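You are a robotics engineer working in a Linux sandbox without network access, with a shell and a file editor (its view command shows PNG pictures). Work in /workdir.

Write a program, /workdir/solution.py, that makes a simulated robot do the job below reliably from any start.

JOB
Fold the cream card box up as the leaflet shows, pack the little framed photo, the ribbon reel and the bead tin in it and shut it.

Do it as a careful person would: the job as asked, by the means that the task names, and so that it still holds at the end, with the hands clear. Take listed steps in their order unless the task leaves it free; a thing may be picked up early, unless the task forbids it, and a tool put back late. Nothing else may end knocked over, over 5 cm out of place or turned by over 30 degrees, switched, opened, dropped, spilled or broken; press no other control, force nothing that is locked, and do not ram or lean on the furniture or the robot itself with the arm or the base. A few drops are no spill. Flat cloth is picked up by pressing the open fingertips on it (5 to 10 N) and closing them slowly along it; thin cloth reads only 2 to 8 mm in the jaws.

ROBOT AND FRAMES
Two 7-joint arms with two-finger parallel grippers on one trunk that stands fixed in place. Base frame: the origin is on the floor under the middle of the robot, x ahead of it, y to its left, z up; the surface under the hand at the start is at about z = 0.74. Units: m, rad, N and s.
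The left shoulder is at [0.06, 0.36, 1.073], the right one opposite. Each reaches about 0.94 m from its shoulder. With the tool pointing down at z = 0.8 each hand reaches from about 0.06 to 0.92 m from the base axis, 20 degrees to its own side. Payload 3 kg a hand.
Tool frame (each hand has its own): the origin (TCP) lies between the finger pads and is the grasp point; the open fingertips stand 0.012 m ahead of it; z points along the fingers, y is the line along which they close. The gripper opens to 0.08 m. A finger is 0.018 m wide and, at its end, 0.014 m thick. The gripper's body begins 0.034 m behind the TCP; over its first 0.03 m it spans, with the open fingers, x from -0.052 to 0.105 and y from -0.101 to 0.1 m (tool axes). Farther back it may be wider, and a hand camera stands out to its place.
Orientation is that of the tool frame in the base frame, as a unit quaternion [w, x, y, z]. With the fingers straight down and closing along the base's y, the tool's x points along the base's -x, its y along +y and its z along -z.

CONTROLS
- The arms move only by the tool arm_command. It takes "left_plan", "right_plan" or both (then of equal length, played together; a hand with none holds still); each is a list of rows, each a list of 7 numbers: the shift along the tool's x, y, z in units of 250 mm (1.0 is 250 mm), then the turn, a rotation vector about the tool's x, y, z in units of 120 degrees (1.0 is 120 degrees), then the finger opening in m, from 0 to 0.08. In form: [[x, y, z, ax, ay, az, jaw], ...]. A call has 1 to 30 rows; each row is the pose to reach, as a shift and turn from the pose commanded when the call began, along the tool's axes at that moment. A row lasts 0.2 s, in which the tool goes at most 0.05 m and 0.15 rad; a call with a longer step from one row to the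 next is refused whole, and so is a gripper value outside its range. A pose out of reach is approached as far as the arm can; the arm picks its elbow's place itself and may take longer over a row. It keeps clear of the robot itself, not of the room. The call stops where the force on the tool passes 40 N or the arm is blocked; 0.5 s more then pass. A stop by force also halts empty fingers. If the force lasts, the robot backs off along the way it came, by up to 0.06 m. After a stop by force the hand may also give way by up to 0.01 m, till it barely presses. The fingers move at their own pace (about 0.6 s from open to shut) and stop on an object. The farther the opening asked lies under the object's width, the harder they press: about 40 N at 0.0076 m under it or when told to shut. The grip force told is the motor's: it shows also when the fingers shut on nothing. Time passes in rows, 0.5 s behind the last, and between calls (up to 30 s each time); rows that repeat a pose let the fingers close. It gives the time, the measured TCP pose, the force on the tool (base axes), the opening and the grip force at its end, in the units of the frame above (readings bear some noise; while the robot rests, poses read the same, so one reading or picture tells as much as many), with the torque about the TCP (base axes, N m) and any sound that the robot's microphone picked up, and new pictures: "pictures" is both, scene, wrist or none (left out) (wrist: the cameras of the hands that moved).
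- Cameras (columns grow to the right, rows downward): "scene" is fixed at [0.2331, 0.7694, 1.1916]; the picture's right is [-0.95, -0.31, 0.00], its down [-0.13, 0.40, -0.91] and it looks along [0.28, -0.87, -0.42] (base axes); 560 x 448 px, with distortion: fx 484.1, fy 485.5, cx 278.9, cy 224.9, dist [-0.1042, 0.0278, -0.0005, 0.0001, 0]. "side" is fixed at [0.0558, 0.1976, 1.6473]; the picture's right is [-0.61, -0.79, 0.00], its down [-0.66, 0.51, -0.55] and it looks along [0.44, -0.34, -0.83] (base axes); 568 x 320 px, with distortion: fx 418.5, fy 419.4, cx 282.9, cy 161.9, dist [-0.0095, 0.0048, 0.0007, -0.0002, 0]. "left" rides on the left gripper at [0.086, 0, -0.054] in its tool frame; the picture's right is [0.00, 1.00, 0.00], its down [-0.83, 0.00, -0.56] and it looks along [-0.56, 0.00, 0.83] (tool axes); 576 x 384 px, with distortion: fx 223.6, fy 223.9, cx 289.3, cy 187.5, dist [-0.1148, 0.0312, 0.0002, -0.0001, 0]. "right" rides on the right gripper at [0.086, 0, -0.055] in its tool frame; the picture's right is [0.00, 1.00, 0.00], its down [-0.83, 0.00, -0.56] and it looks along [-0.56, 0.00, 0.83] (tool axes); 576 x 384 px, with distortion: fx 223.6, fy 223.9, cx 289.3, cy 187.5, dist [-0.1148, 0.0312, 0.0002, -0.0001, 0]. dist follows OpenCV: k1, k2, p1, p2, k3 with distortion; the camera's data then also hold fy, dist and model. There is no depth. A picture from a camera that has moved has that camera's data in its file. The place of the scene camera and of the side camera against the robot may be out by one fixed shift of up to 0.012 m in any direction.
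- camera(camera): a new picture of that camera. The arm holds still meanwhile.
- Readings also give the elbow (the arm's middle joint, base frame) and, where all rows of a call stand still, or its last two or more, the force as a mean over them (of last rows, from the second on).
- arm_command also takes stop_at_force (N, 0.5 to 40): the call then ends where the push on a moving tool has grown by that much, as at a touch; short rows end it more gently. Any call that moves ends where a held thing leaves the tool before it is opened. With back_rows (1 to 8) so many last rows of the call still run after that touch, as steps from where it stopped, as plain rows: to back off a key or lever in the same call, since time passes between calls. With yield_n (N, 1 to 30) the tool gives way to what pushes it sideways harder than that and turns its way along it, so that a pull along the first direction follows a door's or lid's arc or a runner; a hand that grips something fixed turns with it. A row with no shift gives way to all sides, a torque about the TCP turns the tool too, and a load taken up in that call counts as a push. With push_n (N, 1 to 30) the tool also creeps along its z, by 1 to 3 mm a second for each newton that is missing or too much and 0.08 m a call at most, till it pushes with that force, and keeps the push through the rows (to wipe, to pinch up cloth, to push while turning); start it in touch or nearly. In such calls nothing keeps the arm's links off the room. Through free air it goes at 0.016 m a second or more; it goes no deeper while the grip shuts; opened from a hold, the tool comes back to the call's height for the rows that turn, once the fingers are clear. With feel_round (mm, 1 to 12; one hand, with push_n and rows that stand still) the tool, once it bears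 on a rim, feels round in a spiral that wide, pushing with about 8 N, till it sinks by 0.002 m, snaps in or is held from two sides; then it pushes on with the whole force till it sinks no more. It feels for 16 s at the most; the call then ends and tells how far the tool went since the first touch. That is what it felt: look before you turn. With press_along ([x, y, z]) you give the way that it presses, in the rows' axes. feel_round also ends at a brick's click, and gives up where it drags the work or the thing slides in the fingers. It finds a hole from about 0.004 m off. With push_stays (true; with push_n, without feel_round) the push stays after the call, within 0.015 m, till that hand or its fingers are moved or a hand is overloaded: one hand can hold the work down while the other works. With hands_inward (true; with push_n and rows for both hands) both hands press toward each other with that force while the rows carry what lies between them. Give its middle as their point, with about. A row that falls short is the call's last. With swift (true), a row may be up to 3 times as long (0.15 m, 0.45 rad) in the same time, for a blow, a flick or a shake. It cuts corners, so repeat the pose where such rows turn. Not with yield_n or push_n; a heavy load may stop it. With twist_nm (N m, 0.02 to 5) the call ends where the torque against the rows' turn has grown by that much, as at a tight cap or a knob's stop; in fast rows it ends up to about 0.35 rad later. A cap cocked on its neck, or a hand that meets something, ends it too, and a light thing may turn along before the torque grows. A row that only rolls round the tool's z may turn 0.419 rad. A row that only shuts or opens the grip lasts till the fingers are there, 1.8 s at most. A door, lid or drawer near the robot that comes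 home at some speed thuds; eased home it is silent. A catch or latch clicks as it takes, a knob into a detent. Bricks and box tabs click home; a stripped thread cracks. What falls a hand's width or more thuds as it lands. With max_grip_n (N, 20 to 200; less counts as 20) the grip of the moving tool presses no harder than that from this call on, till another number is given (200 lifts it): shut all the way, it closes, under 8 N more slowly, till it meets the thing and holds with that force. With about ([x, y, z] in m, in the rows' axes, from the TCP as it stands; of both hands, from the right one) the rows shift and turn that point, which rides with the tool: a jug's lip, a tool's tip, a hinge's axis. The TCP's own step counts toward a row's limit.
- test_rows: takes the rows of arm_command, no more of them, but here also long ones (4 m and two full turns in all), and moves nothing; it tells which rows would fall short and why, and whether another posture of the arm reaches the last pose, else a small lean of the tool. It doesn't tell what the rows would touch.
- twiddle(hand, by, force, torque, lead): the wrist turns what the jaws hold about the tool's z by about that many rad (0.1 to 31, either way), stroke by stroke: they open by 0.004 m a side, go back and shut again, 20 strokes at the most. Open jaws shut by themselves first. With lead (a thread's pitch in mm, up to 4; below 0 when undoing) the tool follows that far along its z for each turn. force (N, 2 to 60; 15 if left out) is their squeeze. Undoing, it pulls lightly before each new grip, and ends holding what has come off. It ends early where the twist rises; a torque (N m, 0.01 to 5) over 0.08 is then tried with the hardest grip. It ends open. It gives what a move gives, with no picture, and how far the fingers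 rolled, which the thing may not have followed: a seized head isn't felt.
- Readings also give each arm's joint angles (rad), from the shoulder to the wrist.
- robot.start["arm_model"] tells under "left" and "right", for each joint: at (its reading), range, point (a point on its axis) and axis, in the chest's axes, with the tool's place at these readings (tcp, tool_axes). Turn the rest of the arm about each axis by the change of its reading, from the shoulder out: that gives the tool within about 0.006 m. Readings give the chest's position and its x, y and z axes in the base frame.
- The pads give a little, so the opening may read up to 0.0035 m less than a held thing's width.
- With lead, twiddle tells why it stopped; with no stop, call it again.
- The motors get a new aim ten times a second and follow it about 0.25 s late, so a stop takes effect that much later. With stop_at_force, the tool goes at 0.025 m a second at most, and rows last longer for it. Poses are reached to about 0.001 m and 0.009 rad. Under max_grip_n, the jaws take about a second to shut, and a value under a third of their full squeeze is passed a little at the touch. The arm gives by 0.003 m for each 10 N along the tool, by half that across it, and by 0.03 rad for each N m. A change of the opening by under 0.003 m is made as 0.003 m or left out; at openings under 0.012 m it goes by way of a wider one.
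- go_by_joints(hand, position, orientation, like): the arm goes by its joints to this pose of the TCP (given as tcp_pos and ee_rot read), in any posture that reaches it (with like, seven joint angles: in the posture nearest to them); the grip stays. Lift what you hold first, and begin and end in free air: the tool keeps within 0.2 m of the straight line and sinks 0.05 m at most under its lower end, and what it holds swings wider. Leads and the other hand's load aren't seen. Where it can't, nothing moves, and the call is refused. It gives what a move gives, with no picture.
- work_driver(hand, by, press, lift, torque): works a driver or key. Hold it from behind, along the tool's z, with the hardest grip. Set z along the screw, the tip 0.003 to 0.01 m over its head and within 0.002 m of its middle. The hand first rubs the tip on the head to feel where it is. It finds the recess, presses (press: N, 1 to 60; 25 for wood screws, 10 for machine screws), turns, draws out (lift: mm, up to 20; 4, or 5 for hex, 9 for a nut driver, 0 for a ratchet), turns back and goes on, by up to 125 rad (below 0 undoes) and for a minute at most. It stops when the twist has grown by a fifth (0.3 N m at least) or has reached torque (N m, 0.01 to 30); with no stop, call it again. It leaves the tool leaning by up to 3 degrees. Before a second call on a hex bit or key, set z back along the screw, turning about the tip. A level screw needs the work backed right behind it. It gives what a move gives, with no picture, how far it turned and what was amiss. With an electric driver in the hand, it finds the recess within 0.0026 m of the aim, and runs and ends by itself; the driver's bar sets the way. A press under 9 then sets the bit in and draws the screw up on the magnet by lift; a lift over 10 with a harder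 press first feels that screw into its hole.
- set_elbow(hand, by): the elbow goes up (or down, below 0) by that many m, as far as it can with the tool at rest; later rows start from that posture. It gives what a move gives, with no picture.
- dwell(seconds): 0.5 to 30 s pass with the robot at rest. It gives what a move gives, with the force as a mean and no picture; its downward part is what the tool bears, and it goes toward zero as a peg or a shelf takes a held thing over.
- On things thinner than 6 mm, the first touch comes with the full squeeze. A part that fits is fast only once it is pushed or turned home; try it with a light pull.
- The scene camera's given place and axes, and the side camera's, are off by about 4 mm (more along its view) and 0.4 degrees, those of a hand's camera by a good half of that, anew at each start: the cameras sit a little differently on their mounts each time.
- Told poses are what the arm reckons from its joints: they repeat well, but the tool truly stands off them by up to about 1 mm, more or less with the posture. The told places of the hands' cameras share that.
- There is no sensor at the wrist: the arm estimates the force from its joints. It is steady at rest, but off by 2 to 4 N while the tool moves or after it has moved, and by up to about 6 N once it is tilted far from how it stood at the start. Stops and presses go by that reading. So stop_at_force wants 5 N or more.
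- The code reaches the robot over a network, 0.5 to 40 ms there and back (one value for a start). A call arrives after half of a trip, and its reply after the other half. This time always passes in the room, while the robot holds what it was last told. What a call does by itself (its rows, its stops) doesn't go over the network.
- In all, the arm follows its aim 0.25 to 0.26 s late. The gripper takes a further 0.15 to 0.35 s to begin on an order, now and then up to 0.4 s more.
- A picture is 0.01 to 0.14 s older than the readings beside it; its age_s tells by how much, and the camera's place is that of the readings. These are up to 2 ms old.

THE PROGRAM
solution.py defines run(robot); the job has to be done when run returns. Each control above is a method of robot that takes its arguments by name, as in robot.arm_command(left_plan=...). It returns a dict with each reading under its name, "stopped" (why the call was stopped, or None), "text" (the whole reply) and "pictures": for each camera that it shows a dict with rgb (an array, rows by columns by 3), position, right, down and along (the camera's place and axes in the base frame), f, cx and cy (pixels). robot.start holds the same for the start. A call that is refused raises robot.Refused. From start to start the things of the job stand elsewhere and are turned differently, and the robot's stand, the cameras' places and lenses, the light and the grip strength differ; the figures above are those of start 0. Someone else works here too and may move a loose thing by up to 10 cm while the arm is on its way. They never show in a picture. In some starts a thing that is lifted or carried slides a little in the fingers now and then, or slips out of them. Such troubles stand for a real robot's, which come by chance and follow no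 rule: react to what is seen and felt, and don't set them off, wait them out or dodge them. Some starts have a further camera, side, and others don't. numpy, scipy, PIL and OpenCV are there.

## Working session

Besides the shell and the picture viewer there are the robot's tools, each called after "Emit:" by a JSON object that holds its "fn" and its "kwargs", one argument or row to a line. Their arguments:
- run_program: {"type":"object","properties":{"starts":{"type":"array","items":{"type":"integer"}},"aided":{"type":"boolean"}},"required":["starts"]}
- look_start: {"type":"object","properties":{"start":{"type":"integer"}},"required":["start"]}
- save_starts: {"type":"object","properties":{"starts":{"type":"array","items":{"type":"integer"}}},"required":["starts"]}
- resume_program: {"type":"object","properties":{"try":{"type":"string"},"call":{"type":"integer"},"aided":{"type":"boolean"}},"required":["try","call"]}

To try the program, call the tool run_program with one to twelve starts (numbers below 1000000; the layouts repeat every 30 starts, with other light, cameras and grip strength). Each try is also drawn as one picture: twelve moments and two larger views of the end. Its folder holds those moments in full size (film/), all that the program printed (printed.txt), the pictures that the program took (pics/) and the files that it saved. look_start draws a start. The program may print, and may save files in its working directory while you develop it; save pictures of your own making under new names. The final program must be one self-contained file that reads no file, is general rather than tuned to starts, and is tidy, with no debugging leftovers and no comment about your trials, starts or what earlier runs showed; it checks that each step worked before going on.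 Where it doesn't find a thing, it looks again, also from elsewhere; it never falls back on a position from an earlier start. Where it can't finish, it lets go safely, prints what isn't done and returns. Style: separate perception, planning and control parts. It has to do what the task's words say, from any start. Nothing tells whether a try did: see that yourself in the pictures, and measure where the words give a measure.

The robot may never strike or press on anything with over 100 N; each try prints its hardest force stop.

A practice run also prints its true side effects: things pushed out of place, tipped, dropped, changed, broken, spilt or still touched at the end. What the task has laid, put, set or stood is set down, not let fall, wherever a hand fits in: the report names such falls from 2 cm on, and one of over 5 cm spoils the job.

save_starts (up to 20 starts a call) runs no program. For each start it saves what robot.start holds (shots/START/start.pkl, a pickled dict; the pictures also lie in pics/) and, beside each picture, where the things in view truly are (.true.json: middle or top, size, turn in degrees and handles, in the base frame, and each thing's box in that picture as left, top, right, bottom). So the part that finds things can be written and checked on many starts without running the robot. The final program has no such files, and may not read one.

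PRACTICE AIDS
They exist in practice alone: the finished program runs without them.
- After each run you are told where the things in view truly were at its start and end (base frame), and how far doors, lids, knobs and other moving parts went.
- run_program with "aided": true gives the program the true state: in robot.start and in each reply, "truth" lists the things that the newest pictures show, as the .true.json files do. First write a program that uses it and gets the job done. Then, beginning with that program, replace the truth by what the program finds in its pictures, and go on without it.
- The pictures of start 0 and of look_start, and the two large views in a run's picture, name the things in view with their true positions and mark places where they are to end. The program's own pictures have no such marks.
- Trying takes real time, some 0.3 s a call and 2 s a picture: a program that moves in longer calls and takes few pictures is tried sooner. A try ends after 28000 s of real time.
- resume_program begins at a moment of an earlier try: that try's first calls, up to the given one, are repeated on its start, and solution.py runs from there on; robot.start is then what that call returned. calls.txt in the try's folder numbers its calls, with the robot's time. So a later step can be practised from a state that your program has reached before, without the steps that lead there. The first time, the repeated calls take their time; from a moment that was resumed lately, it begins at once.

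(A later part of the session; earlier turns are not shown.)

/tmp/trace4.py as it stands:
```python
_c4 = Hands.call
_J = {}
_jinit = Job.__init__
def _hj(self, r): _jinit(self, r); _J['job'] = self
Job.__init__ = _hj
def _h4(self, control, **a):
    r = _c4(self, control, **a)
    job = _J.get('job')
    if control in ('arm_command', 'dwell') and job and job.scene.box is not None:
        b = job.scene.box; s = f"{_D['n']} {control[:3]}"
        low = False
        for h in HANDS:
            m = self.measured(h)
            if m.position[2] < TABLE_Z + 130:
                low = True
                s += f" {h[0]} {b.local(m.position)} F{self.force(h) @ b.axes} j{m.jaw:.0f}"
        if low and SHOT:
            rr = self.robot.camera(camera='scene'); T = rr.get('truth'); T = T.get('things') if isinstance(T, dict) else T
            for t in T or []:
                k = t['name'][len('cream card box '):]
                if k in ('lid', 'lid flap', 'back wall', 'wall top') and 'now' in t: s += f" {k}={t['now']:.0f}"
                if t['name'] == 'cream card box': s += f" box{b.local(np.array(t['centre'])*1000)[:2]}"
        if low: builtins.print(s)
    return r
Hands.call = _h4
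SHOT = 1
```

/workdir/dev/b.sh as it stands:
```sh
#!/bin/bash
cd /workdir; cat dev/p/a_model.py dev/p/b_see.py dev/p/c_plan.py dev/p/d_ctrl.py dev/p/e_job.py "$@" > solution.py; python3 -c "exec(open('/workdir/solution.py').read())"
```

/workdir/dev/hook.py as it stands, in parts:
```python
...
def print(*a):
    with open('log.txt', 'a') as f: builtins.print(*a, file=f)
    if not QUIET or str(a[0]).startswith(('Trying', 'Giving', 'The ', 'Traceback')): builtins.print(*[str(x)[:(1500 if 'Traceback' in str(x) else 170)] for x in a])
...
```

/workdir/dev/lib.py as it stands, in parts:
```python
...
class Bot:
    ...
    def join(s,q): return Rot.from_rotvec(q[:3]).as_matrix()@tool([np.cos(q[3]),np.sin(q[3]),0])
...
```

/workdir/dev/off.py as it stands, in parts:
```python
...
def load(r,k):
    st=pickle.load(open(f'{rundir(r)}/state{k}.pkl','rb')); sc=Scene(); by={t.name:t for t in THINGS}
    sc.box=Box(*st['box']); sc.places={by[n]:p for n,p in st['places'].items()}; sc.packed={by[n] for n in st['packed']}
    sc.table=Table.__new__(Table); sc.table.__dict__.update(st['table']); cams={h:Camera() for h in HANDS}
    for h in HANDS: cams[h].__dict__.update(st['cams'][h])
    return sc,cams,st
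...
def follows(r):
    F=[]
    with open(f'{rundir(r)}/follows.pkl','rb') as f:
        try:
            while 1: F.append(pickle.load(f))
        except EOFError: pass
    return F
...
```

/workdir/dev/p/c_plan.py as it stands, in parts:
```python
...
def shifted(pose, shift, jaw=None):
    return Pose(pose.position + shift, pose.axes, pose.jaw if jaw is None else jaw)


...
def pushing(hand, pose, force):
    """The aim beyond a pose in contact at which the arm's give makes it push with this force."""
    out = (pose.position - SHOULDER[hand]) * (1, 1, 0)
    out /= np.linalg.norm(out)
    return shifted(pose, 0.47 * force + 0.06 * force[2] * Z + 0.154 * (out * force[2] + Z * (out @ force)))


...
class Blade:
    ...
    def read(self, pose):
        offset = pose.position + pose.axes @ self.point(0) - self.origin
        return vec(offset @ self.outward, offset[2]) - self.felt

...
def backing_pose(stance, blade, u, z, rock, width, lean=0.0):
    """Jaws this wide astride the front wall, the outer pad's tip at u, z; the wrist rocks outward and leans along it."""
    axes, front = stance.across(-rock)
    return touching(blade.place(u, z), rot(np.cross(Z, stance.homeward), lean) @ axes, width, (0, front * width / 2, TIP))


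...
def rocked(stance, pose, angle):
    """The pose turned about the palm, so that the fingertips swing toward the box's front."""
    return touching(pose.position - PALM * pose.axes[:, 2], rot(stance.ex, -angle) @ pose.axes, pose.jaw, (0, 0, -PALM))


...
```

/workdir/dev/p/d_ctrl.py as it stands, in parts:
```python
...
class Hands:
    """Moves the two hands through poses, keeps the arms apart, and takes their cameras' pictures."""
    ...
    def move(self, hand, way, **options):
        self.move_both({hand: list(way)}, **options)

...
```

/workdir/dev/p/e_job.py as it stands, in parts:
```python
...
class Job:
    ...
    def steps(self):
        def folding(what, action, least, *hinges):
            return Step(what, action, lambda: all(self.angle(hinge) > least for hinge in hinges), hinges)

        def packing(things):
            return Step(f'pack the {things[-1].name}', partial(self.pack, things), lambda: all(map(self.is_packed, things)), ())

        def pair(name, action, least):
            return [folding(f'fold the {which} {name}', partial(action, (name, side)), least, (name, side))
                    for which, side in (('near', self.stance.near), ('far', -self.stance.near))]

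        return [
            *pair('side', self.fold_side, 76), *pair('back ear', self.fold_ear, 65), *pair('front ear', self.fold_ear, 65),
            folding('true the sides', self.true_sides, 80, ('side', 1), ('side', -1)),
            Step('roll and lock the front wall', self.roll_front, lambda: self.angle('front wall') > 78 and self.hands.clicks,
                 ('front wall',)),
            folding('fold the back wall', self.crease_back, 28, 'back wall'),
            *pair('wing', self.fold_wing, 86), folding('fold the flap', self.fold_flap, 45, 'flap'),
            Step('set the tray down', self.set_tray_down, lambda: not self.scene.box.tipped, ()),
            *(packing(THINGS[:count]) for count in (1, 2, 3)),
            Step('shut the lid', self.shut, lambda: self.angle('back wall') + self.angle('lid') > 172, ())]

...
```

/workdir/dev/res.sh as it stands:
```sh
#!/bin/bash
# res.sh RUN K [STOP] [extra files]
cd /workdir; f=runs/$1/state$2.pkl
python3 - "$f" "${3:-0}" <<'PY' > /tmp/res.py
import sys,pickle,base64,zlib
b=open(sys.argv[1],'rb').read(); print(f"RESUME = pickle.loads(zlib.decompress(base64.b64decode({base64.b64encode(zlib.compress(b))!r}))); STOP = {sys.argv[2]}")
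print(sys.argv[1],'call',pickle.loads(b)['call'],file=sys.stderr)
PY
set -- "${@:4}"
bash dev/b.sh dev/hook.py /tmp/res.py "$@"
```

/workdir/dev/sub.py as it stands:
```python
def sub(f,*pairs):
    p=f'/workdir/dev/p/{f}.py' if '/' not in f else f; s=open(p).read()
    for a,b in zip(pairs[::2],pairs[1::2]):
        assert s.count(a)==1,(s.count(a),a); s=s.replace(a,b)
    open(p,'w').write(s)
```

```bash
cd /workdir && for r in 095_start61 095_start66 095_start74 095_start76; do echo $r; grep -A3 "== [56] " runs/$r/log.txt | grep -v '^   !' | cut -c1-170; done
```

```text
095_start61
== 5 fold the near front ear (call 144)
[164 t=345 cpu=58] inspect (254, 0.92) box=[590.3  20.1 181.3] err=[0.3 0.1 0.3] RFe=91/92
== 6 fold the far front ear (call 162)
[182 t=386 cpu=66] inspect (241, 0.91) box=[590.   19.8 181.2] err=[ 0.  -0.2  0.2] Ls=80 LFe=71/90
== 7 true the sides (call 180)
[202 t=420 cpu=71] inspect (238, 0.92) box=[586.8  19.5 181.7] err=[-0.2  0.5 -0.3] Rs=87 Ls=87
095_start66
== 5 fold the near front ear (call 138)
[159 t=326 cpu=46] inspect (312, 0.91) box=[517.   -1.  180.8] err=[ 1.  -0.  -0.2] RFe=90/92 LBe=92/93
== 6 fold the far front ear (call 157)
[178 t=368 cpu=53] inspect (280, 0.87) box=[516.7  -2.1 180.8] err=[ 0.7 -1.1 -0.2] LFe=66/94
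== 7 true the sides (call 176)
[199 t=404 cpu=58] inspect (292, 0.91) box=[514.1  -2.1 181.2] err=[ 1.1 -0.1 -0.8] Rs=87 Ls=86
095_start74
== 5 fold the near front ear (call 164)
[184 t=382 cpu=61] inspect (230, 0.91) box=[589.4  20.6 181.2] err=[ 0.4 -0.4  0.2] RFe=90/92 LBe=92/93
== 6 fold the far front ear (call 182)
[202 t=424 cpu=70] inspect (229, 0.95) box=[589.3  20.5 181.1] err=[ 0.3 -0.5  0.1] LFe=59/94
[220 t=470 cpu=74] inspect (229, 0.93) box=[589.   20.4 181.1] err=[ 1.  -0.6  0.1] Ls=80 LFe=67/94
== 7 true the sides (call 218)
095_start76
== 5 fold the near front ear (call 119)
[140 t=304 cpu=44] inspect (331, 0.96) box=[556.2  40.7 181.4] err=[-0.8 -0.3  0.4] RFe=92/94
== 6 fold the far front ear (call 138)
[159 t=345 cpu=48] inspect (313, 0.94) box=[555.6  40.5 181.4] err=[-1.4 -0.5  0.4] LFe=75/91
== 7 true the sides (call 157)
[180 t=376 cpu=52] inspect (316, 0.95) box=[551.3  39.7 182.2] err=[-1.7 -0.3  0.2] Rs=87 Ls=86
```

```bash
cd /workdir && python3 - <<'E'
import glob,pickle,re
for r in sorted(glob.glob('runs/08[29]_*')+glob.glob('runs/095_*')):
    try: f=open(r+'/follows.pkl','rb')
    except: continue
    out=[];last=None
    while True:
        try: d=pickle.load(f)
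        except EOFError: break
        if d['k']>=8 and d['count']>1:
            t=d['truth'].get('cream card box wall top')
            import numpy as np
            mv = last is not None and np.linalg.norm(d['after'][0][:2]-last[:2])>12
            if t: out.append(f"{d['k']}{'*' if mv else ''}:{t['now']:.0f}")
        if d['count']>1: last=d['after'][0]
    print(r[5:],' '.join(out))
E
```

```text
082_start25 8:89 9:89
082_start31 8:89 9:88 10:88 11:88 12:88 13:87 14:87 15:87 16:87 17:87
082_start32 8:90 9:90 10:90 11:90 12:90 13:89 14:89 15:89 16:89 17:88
082_start33 8:89 9:89 10:89 11:88 12*:88 13:88 13:88
082_start34 8:90 9:90 10:90 11:90 12:90 13:89 14:89 15:89 16:89 16:89 17:89
082_start36 8:88 9:88 10:88 10:88 11:88 12:88 13:87 14:87 15:87 16:87 17:87
082_start38 8:88 9:88 9:88 10:88 11:88 12:88 13:87 14:87 15:87 16:87 16:87 17:87
082_start39 8:83 9:83 9:83 10:83 11:83 12:83 13:81 14:81 15:81 16:81 17:80
082_start43 
082_start53 8:79 9:79 10*:78
089_start37 8:83 9:83 10:83 11:83 12:83 13:81 14:81 15:81 16:81 16:81 17:80
089_start41 8:78 9:78 10:78 10*:76 10:76 11:76 12:76 12:76 13:74 14:74 15:74 16:74 17:73
089_start42 8:89 9:89 10:89 11:89 12:88 13:88 14:88 15:88 16:88 17:95 17*:95 17*:95 17*:95
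089_start43 8:89 9:88 10:88 11:88 12:88 13:88 14:88 15:88 16:88 17:87
089_start45 8:85 9:85 10:85 11:85 12:85 13:84 14:84 15:84 16:84 17:83
089_start48 8:85 9:84 10*:82 10:82 11:82 12:82 13:80 14:80 15:80 16:80 17:79
089_start50 8:-0 8:83 9:83 10*:81 10:81 11:81 12:80 13:79 14:79 14:79 15:79 16:79 17:78
089_start51 8:88 9:88 10:88 11:88 12:88 13:87 14:87 15:87 16:87 17:87
089_start54 8:89 9:89 9:89 10:89 11:89 12:89 13:88 14:88 15:88 16:88 17:88
089_start59 8:89 9:89 10:88 11:88 12:88 13:87 14:87 15:87 16:87 17:87
095_start60 8:90 9:90 10:90 11:90 12:90 13:89 14:89 15:89 16:89 17:89
095_start61 8:89 9:89 10:89 11:89 12:89 13:88 14:88 15:88 15:88 16:88 17:87
095_start62 8:89 9:89 10:89 10:89 11:89 12:89 13:89 14:89 15:89 16:89 17:88
095_start63 8:80 9:80 10:80 11:80 12:80 13:80 14:80 14:80 15:80 16:80 17:81
095_start64 8:89 9:89 10:89 10:89 10:89 10:89
095_start66 8:89 9:89 10:89 11:89 12:89 13:88 14:88 15:88 16:88 17:88
095_start68 8:89 9:89 10:89 11:89 12:89 13:88 14:88 14:88 15:88 16:88 17:87
095_start69 8:53 8:89 9:88 10:88 11:88 12:88 13:87 14:87 15:87 16:87 17:86
095_start70 8:90 9:90 10:90 11:90 12:90 13:89 14:89 15:89 16:89 17:89
095_start74 8:89 9:89 10:89 11:89 12:89 13:87 14:87 15:87 16:87 17:87
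095_start76 8:88 9:88 10:88 11:88 12:88 13:87 14:87 15:87 16:87 17:87
095_start77 8:-0 8:-0 8*:-0 8:-0 8:-0 8:-0 8:79 9:76 9:75 9:73 9:72 9:45 9:47 9:47 9:47 9*:47 9*:47 9:47 9:47
```

```bash
cd /workdir && python3 - <<'E'
exec(open('dev/sub.py').read())
sub('e_job', "*pair('back ear', self.fold_ear, 65), *pair('front ear', self.fold_ear, 65),", "*pair('back ear', self.fold_ear, 45), *pair('front ear', self.fold_ear, 45),")
E
sed -i "s/if k in ('lid', 'lid flap', 'back wall', 'wall top') and/if k in ('front wall', 'wall top', 'inner wall') and/" /tmp/trace4.py
sed -i 's/s += f" {k}={t\[.now.\]:.0f}"/s += f" {k[0]}={t[chr(110)+chr(111)+chr(119)]:.1f}"/' /tmp/trace4.py; tail -8 /tmp/trace4.py
grep -A12 "== 8 " runs/095_start63/log.txt | cut -c1-200; bash dev/res.sh 095_start63 8 9 /tmp/trace4.py
```

```text
            for t in T or []:
                k = t['name'][len('cream card box '):]
                if k in ('front wall', 'wall top', 'inner wall') and 'now' in t: s += f" {k[0]}={t[chr(110)+chr(111)+chr(119)]:.1f}"
                if t['name'] == 'cream card box': s += f" box{b.local(np.array(t['centre'])*1000)[:2]}"
        if low: builtins.print(s)
    return r
Hands.call = _h4
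SHOT = 1
== 8 roll and lock the front wall (call 203)
   ! 224 stopped in row 3 (right hand): the force on the tool passed its limit at 40 N (the readings are from after the stop); the commanded pose is now the measured one
   TROUBLE at 224 ['carry_out:1634', 'attempt:1625', 'roll_front:1469', 'move:1073', 'move_both:1069']
Trying to roll and lock the front wall: stopped in row 3 (right hand): the force on the tool passed its limit at 40 N (the readings are from after the stop); the commanded pose is now the measured one
   ! 225 heard: click, click
[233 t=485 cpu=71] inspect (312, 0.91) box=[547.3  59.  182.2] err=[0.3 0.  0.2] Rs=90 Ls=90 RFe=91/90 RBe=92/92 F=89/89 T=85/80 I=95/99
== 9 fold the back wall (call 231)
[253 t=530 cpu=76] inspect (245, 0.95) box=[546.7  58.6 182.1] Rs=90/89 Ls=90/89 B=41
== 10 fold the near wing (call 251)
[281 t=587 cpu=83] inspect (256, 0.93) box=[545.9  59.8 182.2] Rw=94/95
== 11 fold the far wing (call 279)
   ! 301 stopped in row 3 (left hand): the force on the tool passed its limit at 40 N (the readings are from after the stop); the commanded pose is now the measured one
[310 t=645 cpu=89] inspect (244, 0.94) box=[546.   59.9 181.5] Lw=94/95runs/095_start63/state8.pkl call 203
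```

```bash
cd /workdir && for r in 082_start39 082_start53 089_start37 089_start41 089_start45 089_start48 089_start50 095_start77 095_start69 095_start60 095_start61 095_start62 095_start66 095_start68 095_start70 095_start74 095_start76; do echo "-- $r"; sed -n '/== 8 /,/== 9 /p' runs/$r/log.txt | cut -c1-130 | grep -v "^==" | tail -5; done
```

```text
-- 082_start39
   ! 236 stopped in row 15 (left hand): the held thing left the tool; the commanded pose is now the measured one
   ! 237 stopped in row 4 (left hand): the held thing left the tool; the commanded pose is now the measured one
   ! 238 stopped in row 5 (left hand): the held thing left the tool; the commanded pose is now the measured one
   ! 245 heard: click, click
[258 t=540 cpu=82] inspect (256, 0.95) box=[478.9  63.  182.7] err=[-0.1 -0.  -0.3] Ls=90 RFe=91/90 RBe=92/93 F=89/89 T=85/83 I=95
-- 082_start53
   ! 235 heard: click, click
[247 t=524 cpu=88] inspect (226, 0.97) box=[464.7  40.9 181.5] err=[ 0.7 -0.1 -0.5] Rs=90 Ls=90 RFe=92/90 F=88/90 T=85/79 I=95/100
-- 089_start37
   ! 217 stopped in row 15 (left hand): the held thing left the tool; the commanded pose is now the measured one
   ! 218 stopped in row 5 (left hand): the held thing left the tool; the commanded pose is now the measured one
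   ! 225 heard: click, click
[239 t=489 cpu=66] inspect (298, 0.96) box=[486.3  49.5 192.2] err=[-0.7 -1.5  0.2] Rs=90 Ls=90 RFe=88/90 RBe=92/93 F=87/89 T=85/8
-- 089_start41
   ! 260 heard: click, click
[272 t=547 cpu=64] inspect (309, 0.93) box=[405.7 -21.5 180.6] err=[-0.3  0.5  0.6] Rs=90 Ls=90 RFe=92/90 F=90/90 T=85/78 I=95/101
-- 089_start45
   ! 248 heard: click, click
[262 t=548 cpu=72] inspect (321, 0.92) box=[555.2 -58.2   0.3] err=[0.2 0.8 0.3] Rs=90 Ls=90 RFe=90/90 F=88/89 T=85/85 I=95/94 GAP
-- 089_start48
   ! 216 stopped in row 20 (left hand): the held thing left the tool; the commanded pose is now the measured one
   ! 223 heard: click, click
[237 t=494 cpu=62] inspect (319, 0.98) box=[457.3  41.4 182.1] err=[-0.7 -0.6  0.1] Rs=90 Ls=90 RFe=91/90 F=89/89 T=85/85 I=95/94 
-- 089_start50
Trying to roll and lock the front wall: stopped in row 5 (left hand): the force on the tool passed its limit at 40 N (the readings
[234 t=464 cpu=62] inspect (320, 0.96) box=[452.5  15.9 182.5] err=[-0.5  0.9  0.5]
   ! 252 stopped in row 25 (left hand): the held thing left the tool; the commanded pose is now the measured one
   ! 259 heard: click, click
[273 t=555 cpu=71] inspect (349, 0.97) box=[452.8  17.7 182.8] err=[-0.2  0.7 -0.2] Rs=90 Ls=90 RFe=91/90 F=89/89 T=85/83 I=95/96
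-- 095_start77
[407 t=764 cpu=86] inspect (319, 0.98) box=[449.6 119.5 179.7] err=[ 0.6 -0.5 -0.3]
[424 t=794 cpu=88] inspect (313, 0.98) box=[449.7 118.9 179.8] err=[-0.3 -0.1 -0.2]
[441 t=823 cpu=91] inspect (320, 0.99) box=[450.4 118.7 179.4] err=[ 0.4 -0.3 -0.6]
   ! 467 heard: click, click
[480 t=912 cpu=98] inspect (329, 0.98) box=[449.2 118.1 179.3] err=[ 0.2  0.1 -0.7] Rs=90 Ls=90 LFe=90/90 F=89/90 T=85/79 I=95/100
-- 095_start69
[247 t=515 cpu=68] inspect (330, 0.96) box=[606.   22.6 180.4] err=[-0.   0.6  0.4] RFe=90/88 LFe=91/88 F=52/52 T=56/53 I=49/64 GA
   ! 257 stopped in row 25 (left hand): the held thing left the tool; the commanded pose is now the measured one
   ! 258 heard: click, click
[278 t=586 cpu=76] inspect (318, 0.96) box=[605.4  24.8 180.6] err=[-0.6 -0.2 -0.4] Rs=90 Ls=90 RBe=92/93 F=90/89 T=85/89 I=95/90 
-- 095_start60
   ! 219 stopped in row 27 (right hand): the held thing left the tool; the commanded pose is now the measured one
   ! 220 heard: click, click
[240 t=479 cpu=59] inspect (336, 0.94) box=[518.3 -84.1   3.3] err=[-0.7  0.9 -0.7] Rs=90 Ls=90 LFe=93/90 F=91/89 T=85/90 I=95/89
-- 095_start61
   ! 221 heard: click, click
[241 t=509 cpu=79] inspect (240, 0.9) box=[585.2  19.2 181.7] err=[0.2 0.2 0.7] Rs=90 Ls=90 F=91/89 T=85/89 I=95/90
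-- 095_start62
   ! 250 heard: click, click
[270 t=584 cpu=79] inspect (305, 0.91) box=[546.3  -0.9 181.8] err=[-0.7  1.1 -0.2] Rs=90 Ls=90 F=89/89 T=85/89 I=95/90
-- 095_start66
   ! 217 stopped in row 24 (left hand): the held thing left the tool; the commanded pose is now the measured one
   ! 218 heard: click, click
[238 t=493 cpu=66] inspect (311, 0.95) box=[515.   -0.5 180.8] err=[ 1.  -0.5 -0.2] Rs=90 Ls=90 LFe=66/90 F=88/89 T=85/89 I=95/90 
-- 095_start68
   ! 220 heard: click, click
[240 t=487 cpu=67] inspect (331, 0.97) box=[532.9  99.5 167.7] err=[-1.1  0.5  0.7] Rs=90 Ls=90 RFe=90/90 F=91/89 T=85/89 I=95/90 
-- 095_start70
   ! 224 heard: click, click
[244 t=521 cpu=63] inspect (311, 0.95) box=[500.   57.7 181.3] err=[-0.  -0.3 -0.7] Rs=90 Ls=90 RFe=90/90 F=89/89 T=85/90 I=95/89
-- 095_start74
   ! 262 heard: click, click
[279 t=595 cpu=86] inspect (229, 0.93) box=[585.   18.3 181.2] err=[ 1.  -0.7  0.2] Rs=90 Ls=90 LFe=67/90 F=90/89 T=85/89 I=95/90 
-- 095_start76
   ! 202 heard: click, click
[219 t=465 cpu=61] inspect (327, 0.96) box=[550.1  39.  182.2] err=[-0.9  0.   0.2] Rs=90 Ls=90 RFe=92/90 F=91/89 T=85/88 I=95/91
```

```bash
cd /workdir && bash dev/res.sh 089_start41 8 9 /tmp/trace4.py; sed -n '/== 8 /,/== 9 /p' runs/089_start41/log.txt | cut -c1-150
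```

```text
== 8 roll and lock the front wall (call 231)
   ! 260 heard: click, click
[272 t=547 cpu=64] inspect (309, 0.93) box=[405.7 -21.5 180.6] err=[-0.3  0.5  0.6] Rs=90 Ls=90 RFe=92/90 F=90/90 T=85/78 I=95/101 GAP 15
== 9 fold the back wall (call 270)runs/089_start41/state8.pkl call 231
```

Emit:
{"fn": "resume_program", "kwargs": {
  "try": "089_start41",
  "call": 231,
  "aided": true
}}

```text
start 41: the program ran to its end; ended at 547 s after 69 calls; force stops 2, the hardest at 40 N; side effects: none; picture: runs/097_start41/film.png
truly, at the start (base frame, m): cream card box middle [0.474, 0.035, 0.741], turned -170.0 degrees; little framed photo middle [0.576, 0.297, 0.748], turned -83.0 degrees; cream card box inside top [0.474, 0.033, 0.743], turned -170.0 degrees; ribbon reel middle [0.399, 0.306, 0.749], turned -79.0 degrees; bead tin middle [0.478, -0.336, 0.749], turned -67.0 degrees; cream card box left lid wing middle [0.605, -0.141, 0.741], turned to 0.0 degrees (shut 90.0, open 0.0); cream card box left back ear middle [0.598, -0.044, 0.741], turned to 0.0 degrees (shut 90.0, open 0.0); cream card box lid middle [0.507, -0.155, 0.741], turned to 0.0 degrees (shut 90.0, open 0.0); cream card box back wall middle [0.491, -0.063, 0.741], turned to -0.0 degrees (shut 90.0, open 0.0); gift box leaflet middle [0.803, -0.064, 0.873], turned -77.0 degrees; cream card box lid flap middle [0.522, -0.244, 0.741], turned to 0.0 degrees (shut 90.0, open 0.0); cream card box left side middle [0.582, 0.054, 0.741], turned to 0.0 degrees (shut 90.0, open 0.0); cream card box right lid wing middle [0.41, -0.175, 0.741], turned to 0.0 degrees (shut 90.0, open 0.0); cream card box right back ear middle [0.383, -0.081, 0.741], turned to 0.0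 degrees (shut 90.0, open 0.0); cream card box inner wall middle [0.448, 0.183, 0.741], turned to 0.0 degrees (shut 90.0, open 0.0); cream card box wall top middle [0.453, 0.158, 0.741], turned to -0.0 degrees (shut 90.0, open 0.0)
truly, at the end (base frame, m): cream card box middle [0.407, -0.022, 0.741], turned -180.0 degrees; little framed photo middle [0.576, 0.297, 0.748], turned -83.0 degrees; cream card box inside top [0.407, -0.023, 0.743], turned -180.0 degrees; ribbon reel middle [0.399, 0.306, 0.749], turned -79.0 degrees; bead tin middle [0.548, -0.336, 0.749], turned -67.0 degrees; cream card box wall top middle [0.406, 0.052, 0.787], turned to 79.2 degrees (shut 90.0, open 0.0); cream card box lid middle [0.408, -0.215, 0.741], turned to 0.0 degrees (shut 90.0, open 0.0); cream card box front wall middle [0.406, 0.055, 0.764], turned to 89.5 degrees (shut 90.0, open 0.0); cream card box inner wall middle [0.406, 0.048, 0.766], turned to 99.7 degrees (shut 90.0, open 0.0); cream card box right front ear middle [0.348, 0.051, 0.765], turned to 89.6 degrees (shut 90.0, open 0.0); cream card box left front ear middle [0.465, 0.052, 0.765], turned to 89.6 degrees (shut 90.0, open 0.0); cream card box lid flap middle [0.409, -0.304, 0.742], turned to 0.1 degrees (shut 90.0, open 0.0); cream card box left lid wing middle [0.507, -0.217, 0.742], turned to 0.2 degrees (shut 90.0, open 0.0); cream card box right lid wing middle [0.309, -0.219, 0.742], turned to 0.3 degrees (shut 90.0, open 0.0); cream card box back wall middle [0.407, -0.121, 0.741], turned to -0.0 degrees (shut 90.0, open 0.0); cream card box left back ear middle [0.469, -0.093, 0.764], turned to 92.7 degrees (shut 90.0, open 0.0)
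truly, parts that move: cream card box left lid wing turns from 90 (shut) to 0 (open) degrees: 0 at the start, 0 to 0.2 on the way, 0.2 at the end; cream card box left back ear turns from 90 (shut) to 0 (open) degrees: 0 at the start, -13.4 to 157 on the way, 92.7 at the end; cream card box lid turns from 90 (shut) to 0 (open) degrees: 0 at the start, -0.1 to 0 on the way, 0 at the end; cream card box back wall turns from 90 (shut) to 0 (open) degrees: -0 at the start, -0 to 0.1 on the way, -0 at the end; cream card box lid flap turns from 90 (shut) to 0 (open) degrees: 0 at the start, 0 to 0.1 on the way, 0.1 at the end; cream card box left side turns from 90 (shut) to 0 (open) degrees: 0 at the start, 0 to 88.7 on the way, 88.7 at the end; cream card box right lid wing turns from 90 (shut) to 0 (open) degrees: 0 at the start, 0 to 0.3 on the way, 0.3 at the end; cream card box right back ear turns from 90 (shut) to 0 (open) degrees: 0 at the start, -11.9 to 156.3 on the way, 92 at the end
7  97.9  15. ] F[ 1.1  1.6 28.9] j80 box[-0.6  0.6] i=25.6 w=6.0 f=-0.0
246 arm l [  37.  -128.7   64. ] F[ 3.4 -4.9  0.3] j0 r [-38.7  97.9  15. ] F[ 0.7  1.3 28.5] j80 box[-0.6  0.6] i=65.9 w=22.4 f=19.2
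247 arm l [ 36.3 -71.4  66. ] F[ 0.3 -3.7  2.8] j60 r [-38.7  97.9  15. ] F[ 1.1  1.7 29. ] j80 box[-0.6  0.6] w=23.1 i=66.7 f=90.8
248 arm l [ 36.4 -66.3  25.6] F[-0.5  4.1  2.2] j25 r [-38.7  97.8  15. ] F[ 0.8  1.7 28.1] j80 box[-0.6  0.6] i=129.3 f=90.5 w=25.2
249 arm l [ 36.8 -74.5  18.4] F[-3.1  0.3  0.4] j11 r [-38.5  96.7  15.1] F[ 0.9  1.3 27.6] j80 box[-0.6 -0.4] f=90.6 i=122.4 w=56.6
250 arm l [ 36.9 -74.2  18.5] F[ 1.2 -3.8 -0.7] j9 r [-38.5  96.6  15.1] F[ 0.9  1.5 27.4] j80 box[-0.6 -0.4] f=90.6 i=119.4 w=60.0
251 arm l [ 36.8 -72.6  18.9] F[-0.1  2.2  0.7] j13 r [-38.5  96.6  15.1] F[ 0.9  1.  27.4] j80 box[-0.6 -0.4] f=90.5 i=121.5 w=52.4
252 arm l [ 39.2 -73.1  23.3] F[ 0.7  2.1 -2.2] j13 r [-38.5  96.6  15.1] F[ 0.7  0.7 27.3] j80 box[-0.6 -0.4] f=90.5 i=121.9 w=51.6
253 arm l [ 39.3 -73.1  20.3] F[ 1.2 -1.1  9.2] j13 r [-38.5  96.6  15.1] F[ 1.   1.1 27.5] j80 box[-0.6 -0.4] f=90.3 i=118.5 w=56.4
254 arm l [ 39.2 -75.7  20.5] F[0.6 6.7 6.5] j14 r [-38.5  96.6  15.1] F[ 0.4  0.2 27. ] j80 box[-0.6 -0.4] f=90.6 i=120.6 w=58.7
255 arm l [ 39.3 -75.6  20.2] F[-2.5  6.9 17.2] j14 r [-38.5  96.6  15.1] F[ 0.5  0.4 27. ] j80 box[-0.6 -0.4] f=90.5 i=118.8 w=60.7
256 arm l [ 39.5 -75.6  19.3] F[-4.1  9.1 20.7] j14 r [-38.5  96.5  15.1] F[ 0.5  0.2 27.1] j80 box[-0.6 -0.4] f=90.1 i=111.9 w=68.1
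257 arm l [ 39.5 -75.4  18.4] F[-4.9  8.3 28. ] j13 r [-38.5  96.5  15.1] F[ 0.4  0.1 26.9] j80 box[-0.6 -0.4] f=89.6 i=100.0 w=80.5
258 arm l [ 39.5 -75.4  18.3] F[-6.3  8.9 33.1] j13 r [-38.4  96.4  15.1] F[ 0.4 -0.  27. ] j80 box[-0.6 -1.4] f=89.6 i=99.6 w=80.8
259 arm l [ 39.6 -75.5  18.3] F[-6.6  9.5 30.2] j13 r [-38.4  96.4  15.1] F[ 0.5 -0.1 26.9] j80 box[-0.6 -1.4] f=89.6 i=99.5 w=81.0
260 arm l [ 38.8 -73.7  23.9] F[ 0.8 -1.5 -0.4] j13 r [-38.4  96.3  15.1] F[ 0.9 -0.  27.6] j80 box[-0.6 -1.4] i=99.7 f=89.5 w=79.2
261 arm l [ 37.1 -72.6  82. ] F[-0.3 -1.  -0.5] j24 r [-38.4  96.3  15.1] F[ 1.   0.9 26.9] j80 box[-0.6 -1.4] w=79.2 i=99.7 f=89.5
262 arm l [ 36.8 -72.3  81.7] F[-0.1 -0.6 -0.2] j24 r [-36.9  98.3  23.3] F[ 1.  -0.3 -0.4] j79 box[-0.6 -0.4] w=79.2 i=99.7 f=89.5
263 arm l [ 36.6 -72.4  81.7] F[-0.3 -0.1 -0.4] j24 box[-0.6 -0.4] w=79.2 i=99.7 f=89.5
265 arm l [ 36.6 -72.4  81.7] F[-0.5  0.9 -0.6] j24 box[-0.6 -0.4] w=79.2 i=99.7 f=89.5
```

```bash
cd /workdir && cat > /tmp/x.py <<'E'
_seat = Job.seat_tabs
def _seat2(self, blade):
    global SHOT
    _seat(self, blade)
    SHOT = 1
    hands, hand, stance = self.hands, blade.hand, self.stance
    for rock, jaw, push in ((7, 13, 0), (7, 22, 0), (0, 22, 0)):
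        builtins.print('again', rock, jaw)
        astride = backing_pose(stance, blade, 3.5 + (jaw - 13) / 2, 12, 0, jaw, lean=12)
        hands.move(hand, [astride] * 3, step=3, turn=4)
        idle = hands.force(hand)
        hands.move(hand, [shifted(astride, -6 * Z)], step=2)
        hands.move(hand, [pushing(hand, rocked(stance, hands.aim[hand], rock), -push * stance.ey)], step=1.5, sliding=True)
        for force in (24, 33, 35):
            lack = force - np.linalg.norm(hands.force(hand) - idle)
            hands.move(hand, [pushing(hand, hands.aim[hand], -0.7 * lack * Z)] * 4, step=2, sliding=True)
        hands.move(hand, [astride], step=3, sliding=True)
Job.seat_tabs = _seat2
SHOT = 0
_h4b = Hands.call
def _h5(self, control, **a):
    return (_h4b if SHOT else _c4)(self, control, **a)
Hands.call = _h5
E
bash dev/res.sh 089_start41 8 9 /tmp/trace4.py /tmp/x.py
```

```text
runs/089_start41/state8.pkl call 231
```

Emit:
{"fn": "resume_program", "kwargs": {
  "try": "089_start41",
  "call": 231,
  "aided": true
}}

```text
start 41: the program ran to its end; ended at 576 s after 85 calls; force stops 0; side effects: none; picture: runs/098_start41/film.png
truly, at the start (base frame, m): cream card box middle [0.474, 0.035, 0.741], turned -170.0 degrees; little framed photo middle [0.576, 0.297, 0.748], turned -83.0 degrees; cream card box inside top [0.474, 0.033, 0.743], turned -170.0 degrees; ribbon reel middle [0.399, 0.306, 0.749], turned -79.0 degrees; bead tin middle [0.478, -0.336, 0.749], turned -67.0 degrees; cream card box left lid wing middle [0.605, -0.141, 0.741], turned to 0.0 degrees (shut 90.0, open 0.0); cream card box left back ear middle [0.598, -0.044, 0.741], turned to 0.0 degrees (shut 90.0, open 0.0); cream card box lid middle [0.507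, -0.155, 0.741], turned to 0.0 degrees (shut 90.0, open 0.0); cream card box back wall middle [0.491, -0.063, 0.741], turned to -0.0 degrees (shut 90.0, open 0.0); gift box leaflet middle [0.803, -0.064, 0.873], turned -77.0 degrees; cream card box lid flap middle [0.522, -0.244, 0.741], turned to 0.0 degrees (shut 90.0, open 0.0); cream card box left side middle [0.582, 0.054, 0.741], turned to 0.0 degrees (shut 90.0, open 0.0); cream card box right lid wing middle [0.41, -0.175, 0.741], turned to 0.0 degrees (shut 90.0, open 0.0); cream card box right back ear middle [0.383, -0.081, 0.741], turned to 0.0 degrees (shut 90.0, open 0.0); cream card box inner wall middle [0.448, 0.183, 0.741], turned to 0.0 degrees (shut 90.0, open 0.0); cream card box wall top middle [0.453, 0.158, 0.741], turned to -0.0 degrees (shut 90.0, open 0.0)
truly, at the end (base frame, m): cream card box middle [0.406, -0.022, 0.741], turned -180.0 degrees; little framed photo middle [0.576, 0.297, 0.748], turned -83.0 degrees; cream card box inside top [0.406, -0.024, 0.743], turned -180.0 degrees; ribbon reel middle [0.399, 0.306, 0.749], turned -79.0 degrees; bead tin middle [0.548, -0.336, 0.749], turned -67.0 degrees; cream card box wall top middle [0.405, 0.051, 0.787], turned to 88.6 degrees (shut 90.0, open 0.0); cream card box front wall middle [0.405, 0.055, 0.764], turned to 89.3 degrees (shut 90.0, open 0.0); cream card box lid middle [0.407, -0.216, 0.742], turned to 0.0 degrees (shut 90.0, open 0.0); cream card box inner wall middle [0.405, 0.047, 0.765], turned to 90.5 degrees (shut 90.0, open 0.0); cream card box right front ear middle [0.347, 0.051, 0.764], turned to 89.6 degrees (shut 90.0, open 0.0); cream card box left front ear middle [0.464, 0.052, 0.764], turned to 89.6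 degrees (shut 90.0, open 0.0); cream card box lid flap middle [0.408, -0.305, 0.742], turned to 0.1 degrees (shut 90.0, open 0.0); cream card box left lid wing middle [0.507, -0.218, 0.742], turned to 0.2 degrees (shut 90.0, open 0.0); cream card box right lid wing middle [0.308, -0.219, 0.742], turned to 0.3 degrees (shut 90.0, open 0.0); cream card box back wall middle [0.407, -0.122, 0.741], turned to 0.0 degrees (shut 90.0, open 0.0); cream card box left back ear middle [0.468, -0.094, 0.764], turned to 92.7 degrees (shut 90.0, open 0.0)
truly, parts that move: cream card box left lid wing turns from 90 (shut) to 0 (open) degrees: 0 at the start, 0 to 0.2 on the way, 0.2 at the end; cream card box left back ear turns from 90 (shut) to 0 (open) degrees: 0 at the start, 0 to 92.8 on the way, 92.7 at the end; cream card box lid turns from 90 (shut) to 0 (open) degrees: 0 at the start, 0 to 0 on the way, 0 at the end; cream card box back wall turns from 90 (shut) to 0 (open) degrees: -0 at the start, -0 to 0.1 on the way, 0 at the end; cream card box lid flap turns from 90 (shut) to 0 (open) degrees: 0 at the start, 0 to 0.1 on the way, 0.1 at the end; cream card box left side turns from 90 (shut) to 0 (open) degrees: 0 at the start, 0 to 89.2 on the way, 89.2 at the end; cream card box right lid wing turns from 90 (shut) to 0 (open) degrees: 0 at the start, 0 to 0.3 on the way, 0.3 at the end; cream card box right back ear turns from 90 (shut) to 0 (open) degrees: 0 at the start, 0 to 92.1 on the way, 92 at the end
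15.2] F[-0.1 -1.3 27.8] j79 box[-0.8 -1.2] f=89.6 i=99.1 w=81.4
267 arm l [ 39.7 -74.2  23.9] F[ 0.3 -0.1  0.3] j13 r [-38.   95.7  15.2] F[ 0.8 -0.2 28.6] j79 box[-0.8 -1.2] f=89.5 i=99.5 w=79.5
again 7 22
268 arm l [ 39.9 -74.4  24. ] F[ 0.5 -0.5  0. ] j22 r [-38.   95.7  15.2] F[ 0.4 -0.6 28.2] j79 box[-0.8 -1.2] f=89.5 i=99.5 w=79.5
269 arm l [ 39.7 -74.5  18.3] F[1.4 0.4 1.6] j22 r [-38.   95.7  15.2] F[ 0.3 -0.9 27.9] j79 box[-0.8 -1.2] f=89.4 i=99.5 w=79.5
270 arm l [ 39.9 -78.1  19. ] F[1.  2.6 2.1] j22 r [-38.   95.7  15.2] F[ 0.5 -0.6 27.6] j79 box[-0.8 -1.2] f=89.5 i=99.5 w=79.5
271 arm l [ 40.  -77.8  18.4] F[-1.   3.  21.4] j22 r [-38.   95.7  15.2] F[-0.  -0.9 27.9] j79 box[-0.8 -1.2] f=89.4 i=99.5 w=79.5
272 arm l [ 40.1 -77.6  17.9] F[-2.4  2.2 33.5] j22 r [-37.9  95.7  15.2] F[-0.2 -1.  27.6] j79 box[-0.8 -1.2] f=89.4 i=96.5 w=82.8
273 arm l [ 40.2 -77.6  17.8] F[-2.8  2.2 33.9] j22 r [-37.9  95.6  15.2] F[-0.1 -1.1 27.7] j79 box[-0.8 -1.2] f=89.4 i=95.6 w=83.5
274 arm l [ 39.7 -74.3  23.3] F[ 0.7 -0.6 -1.4] j22 r [-37.9  95.6  15.2] F[ 0.7 -0.1 28.5] j79 box[-0.8 -1.2] f=89.4 i=95.5 w=83.5
again 0 22
275 arm l [ 39.8 -74.2  23.2] F[ 0.7 -0.7 -1.5] j22 r [-37.9  95.6  15.2] F[ 0.6 -0.7 28.3] j79 box[-0.8 -1.2] f=89.4 i=95.5 w=83.5
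276 arm l [ 39.8 -75.3  18. ] F[ 0.4 -1.2 -0.6] j22 r [-37.9  95.6  15.2] F[ 0.9 -0.9 28.3] j79 box[-0.8 -1.2] f=89.4 i=95.6 w=83.5
277 arm l [ 39.7 -75.2  18. ] F[ 0.4 -1.5 -0.4] j22 r [-37.9  95.6  15.2] F[ 0.8 -0.6 28.4] j79 box[-0.8 -1.2] f=89.4 i=95.6 w=83.5
278 arm l [ 40.2 -74.1  17.2] F[-1.4  0.4 22.1] j22 r [-37.9  95.6  15.2] F[ 0.3 -0.8 28.1] j79 box[-0.8 -1.2] f=90.1 i=95.6 w=84.1
279 arm l [ 40.2 -74.3  16.4] F[-7.3  2.5 28. ] j22 r [-37.9  95.6  15.2] F[ 0.7 -0.6 28.8] j79 box[-0.8 -1.2] f=89.5 i=90.6 w=90.0
280 arm l [ 40.3 -74.3  16.3] F[-4.6  0.6 35. ] j22 r [-37.9  95.6  15.2] F[ 0.2 -0.9 27.8] j79 box[-0.8 -1.2] f=89.4 i=90.5 w=90.1
281 arm l [ 39.7 -74.4  23.7] F[ 0.3 -1.7 -0.7] j22 r [-37.9  95.6  15.2] F[ 0.6 -1.  27.5] j79 box[-0.8 -1.2] f=89.3 i=90.5 w=88.6
282 arm l [ 37.1 -73.5  82.2] F[ 0.9 -0.3  0.1] j24 r [-37.9  95.6  15.2] F[ 0.8 -0.  28. ] j79 box[-0.8 -1.2] w=88.6 i=90.5 f=89.3
283 arm l [ 36.8 -73.3  81.8] F[ 1.1 -0.8  0.3] j24 r [-36.5  98.5  22.2] F[ 1.2  0.2 -2. ] j79 box[ 0.2 -0.2] w=88.6 i=90.5 f=89.3
284 arm l [ 36.7 -73.7  81.4] F[-1.  -1.4  0.1] j24 box[ 0.2 -0.2] w=88.6 i=90.5 f=89.3
286 arm l [ 36.8 -73.7  81.4] F[ 0.7 -1.1  0.3] j24 box[ 0.2 -0.2] w=88.6 i=90.5 f=89.3
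```

```bash
cd /workdir && cut -c1-60,105-170 runs/098_start41/printed.txt | head -14
```

```text
again 7 13
261 arm l [ 40.1 -74.9  23.6] F[ 0.2  1.  -0.6] j13 r [-38.  -1.2] f=89.5 i=100.3 w=78.6
262 arm l [ 39.9 -75.   18.6] F[0.  0.2 1.8] j13 r [-38.   9.2] f=89.5 i=100.4 w=78.5
263 arm l [ 40.  -75.4  19. ] F[-1.1  7.6  1.6] j14 r [-38.  -1.2] f=89.6 i=101.9 w=78.5
264 arm l [ 40.1 -75.4  18.5] F[-2.   6.8 18.2] j14 r [-38. .2] f=89.6 i=101.9 w=78.5
265 arm l [ 40.1 -75.6  17.9] F[-5.   8.6 31.9] j14 r [-38.  -1.2] f=89.6 i=99.6 w=80.9
266 arm l [ 40.2 -75.6  17.9] F[-4.8  8.6 31.7] j14 r [-38.  -1.2] f=89.6 i=99.1 w=81.4
267 arm l [ 39.7 -74.2  23.9] F[ 0.3 -0.1  0.3] j13 r [-38.  -1.2] f=89.5 i=99.5 w=79.5
again 7 22
268 arm l [ 39.9 -74.4  24. ] F[ 0.5 -0.5  0. ] j22 r [-38.  -1.2] f=89.5 i=99.5 w=79.5
269 arm l [ 39.7 -74.5  18.3] F[1.4 0.4 1.6] j22 r [-38.   9.2] f=89.4 i=99.5 w=79.5
270 arm l [ 39.9 -78.1  19. ] F[1.  2.6 2.1] j22 r [-38.   9.2] f=89.5 i=99.5 w=79.5
271 arm l [ 40.  -77.8  18.4] F[-1.   3.  21.4] j22 r [-38.  -1.2] f=89.4 i=99.5 w=79.5
272 arm l [ 40.1 -77.6  17.9] F[-2.4  2.2 33.5] j22 r [-37.9 -1.2] f=89.4 i=96.5 w=82.8
```

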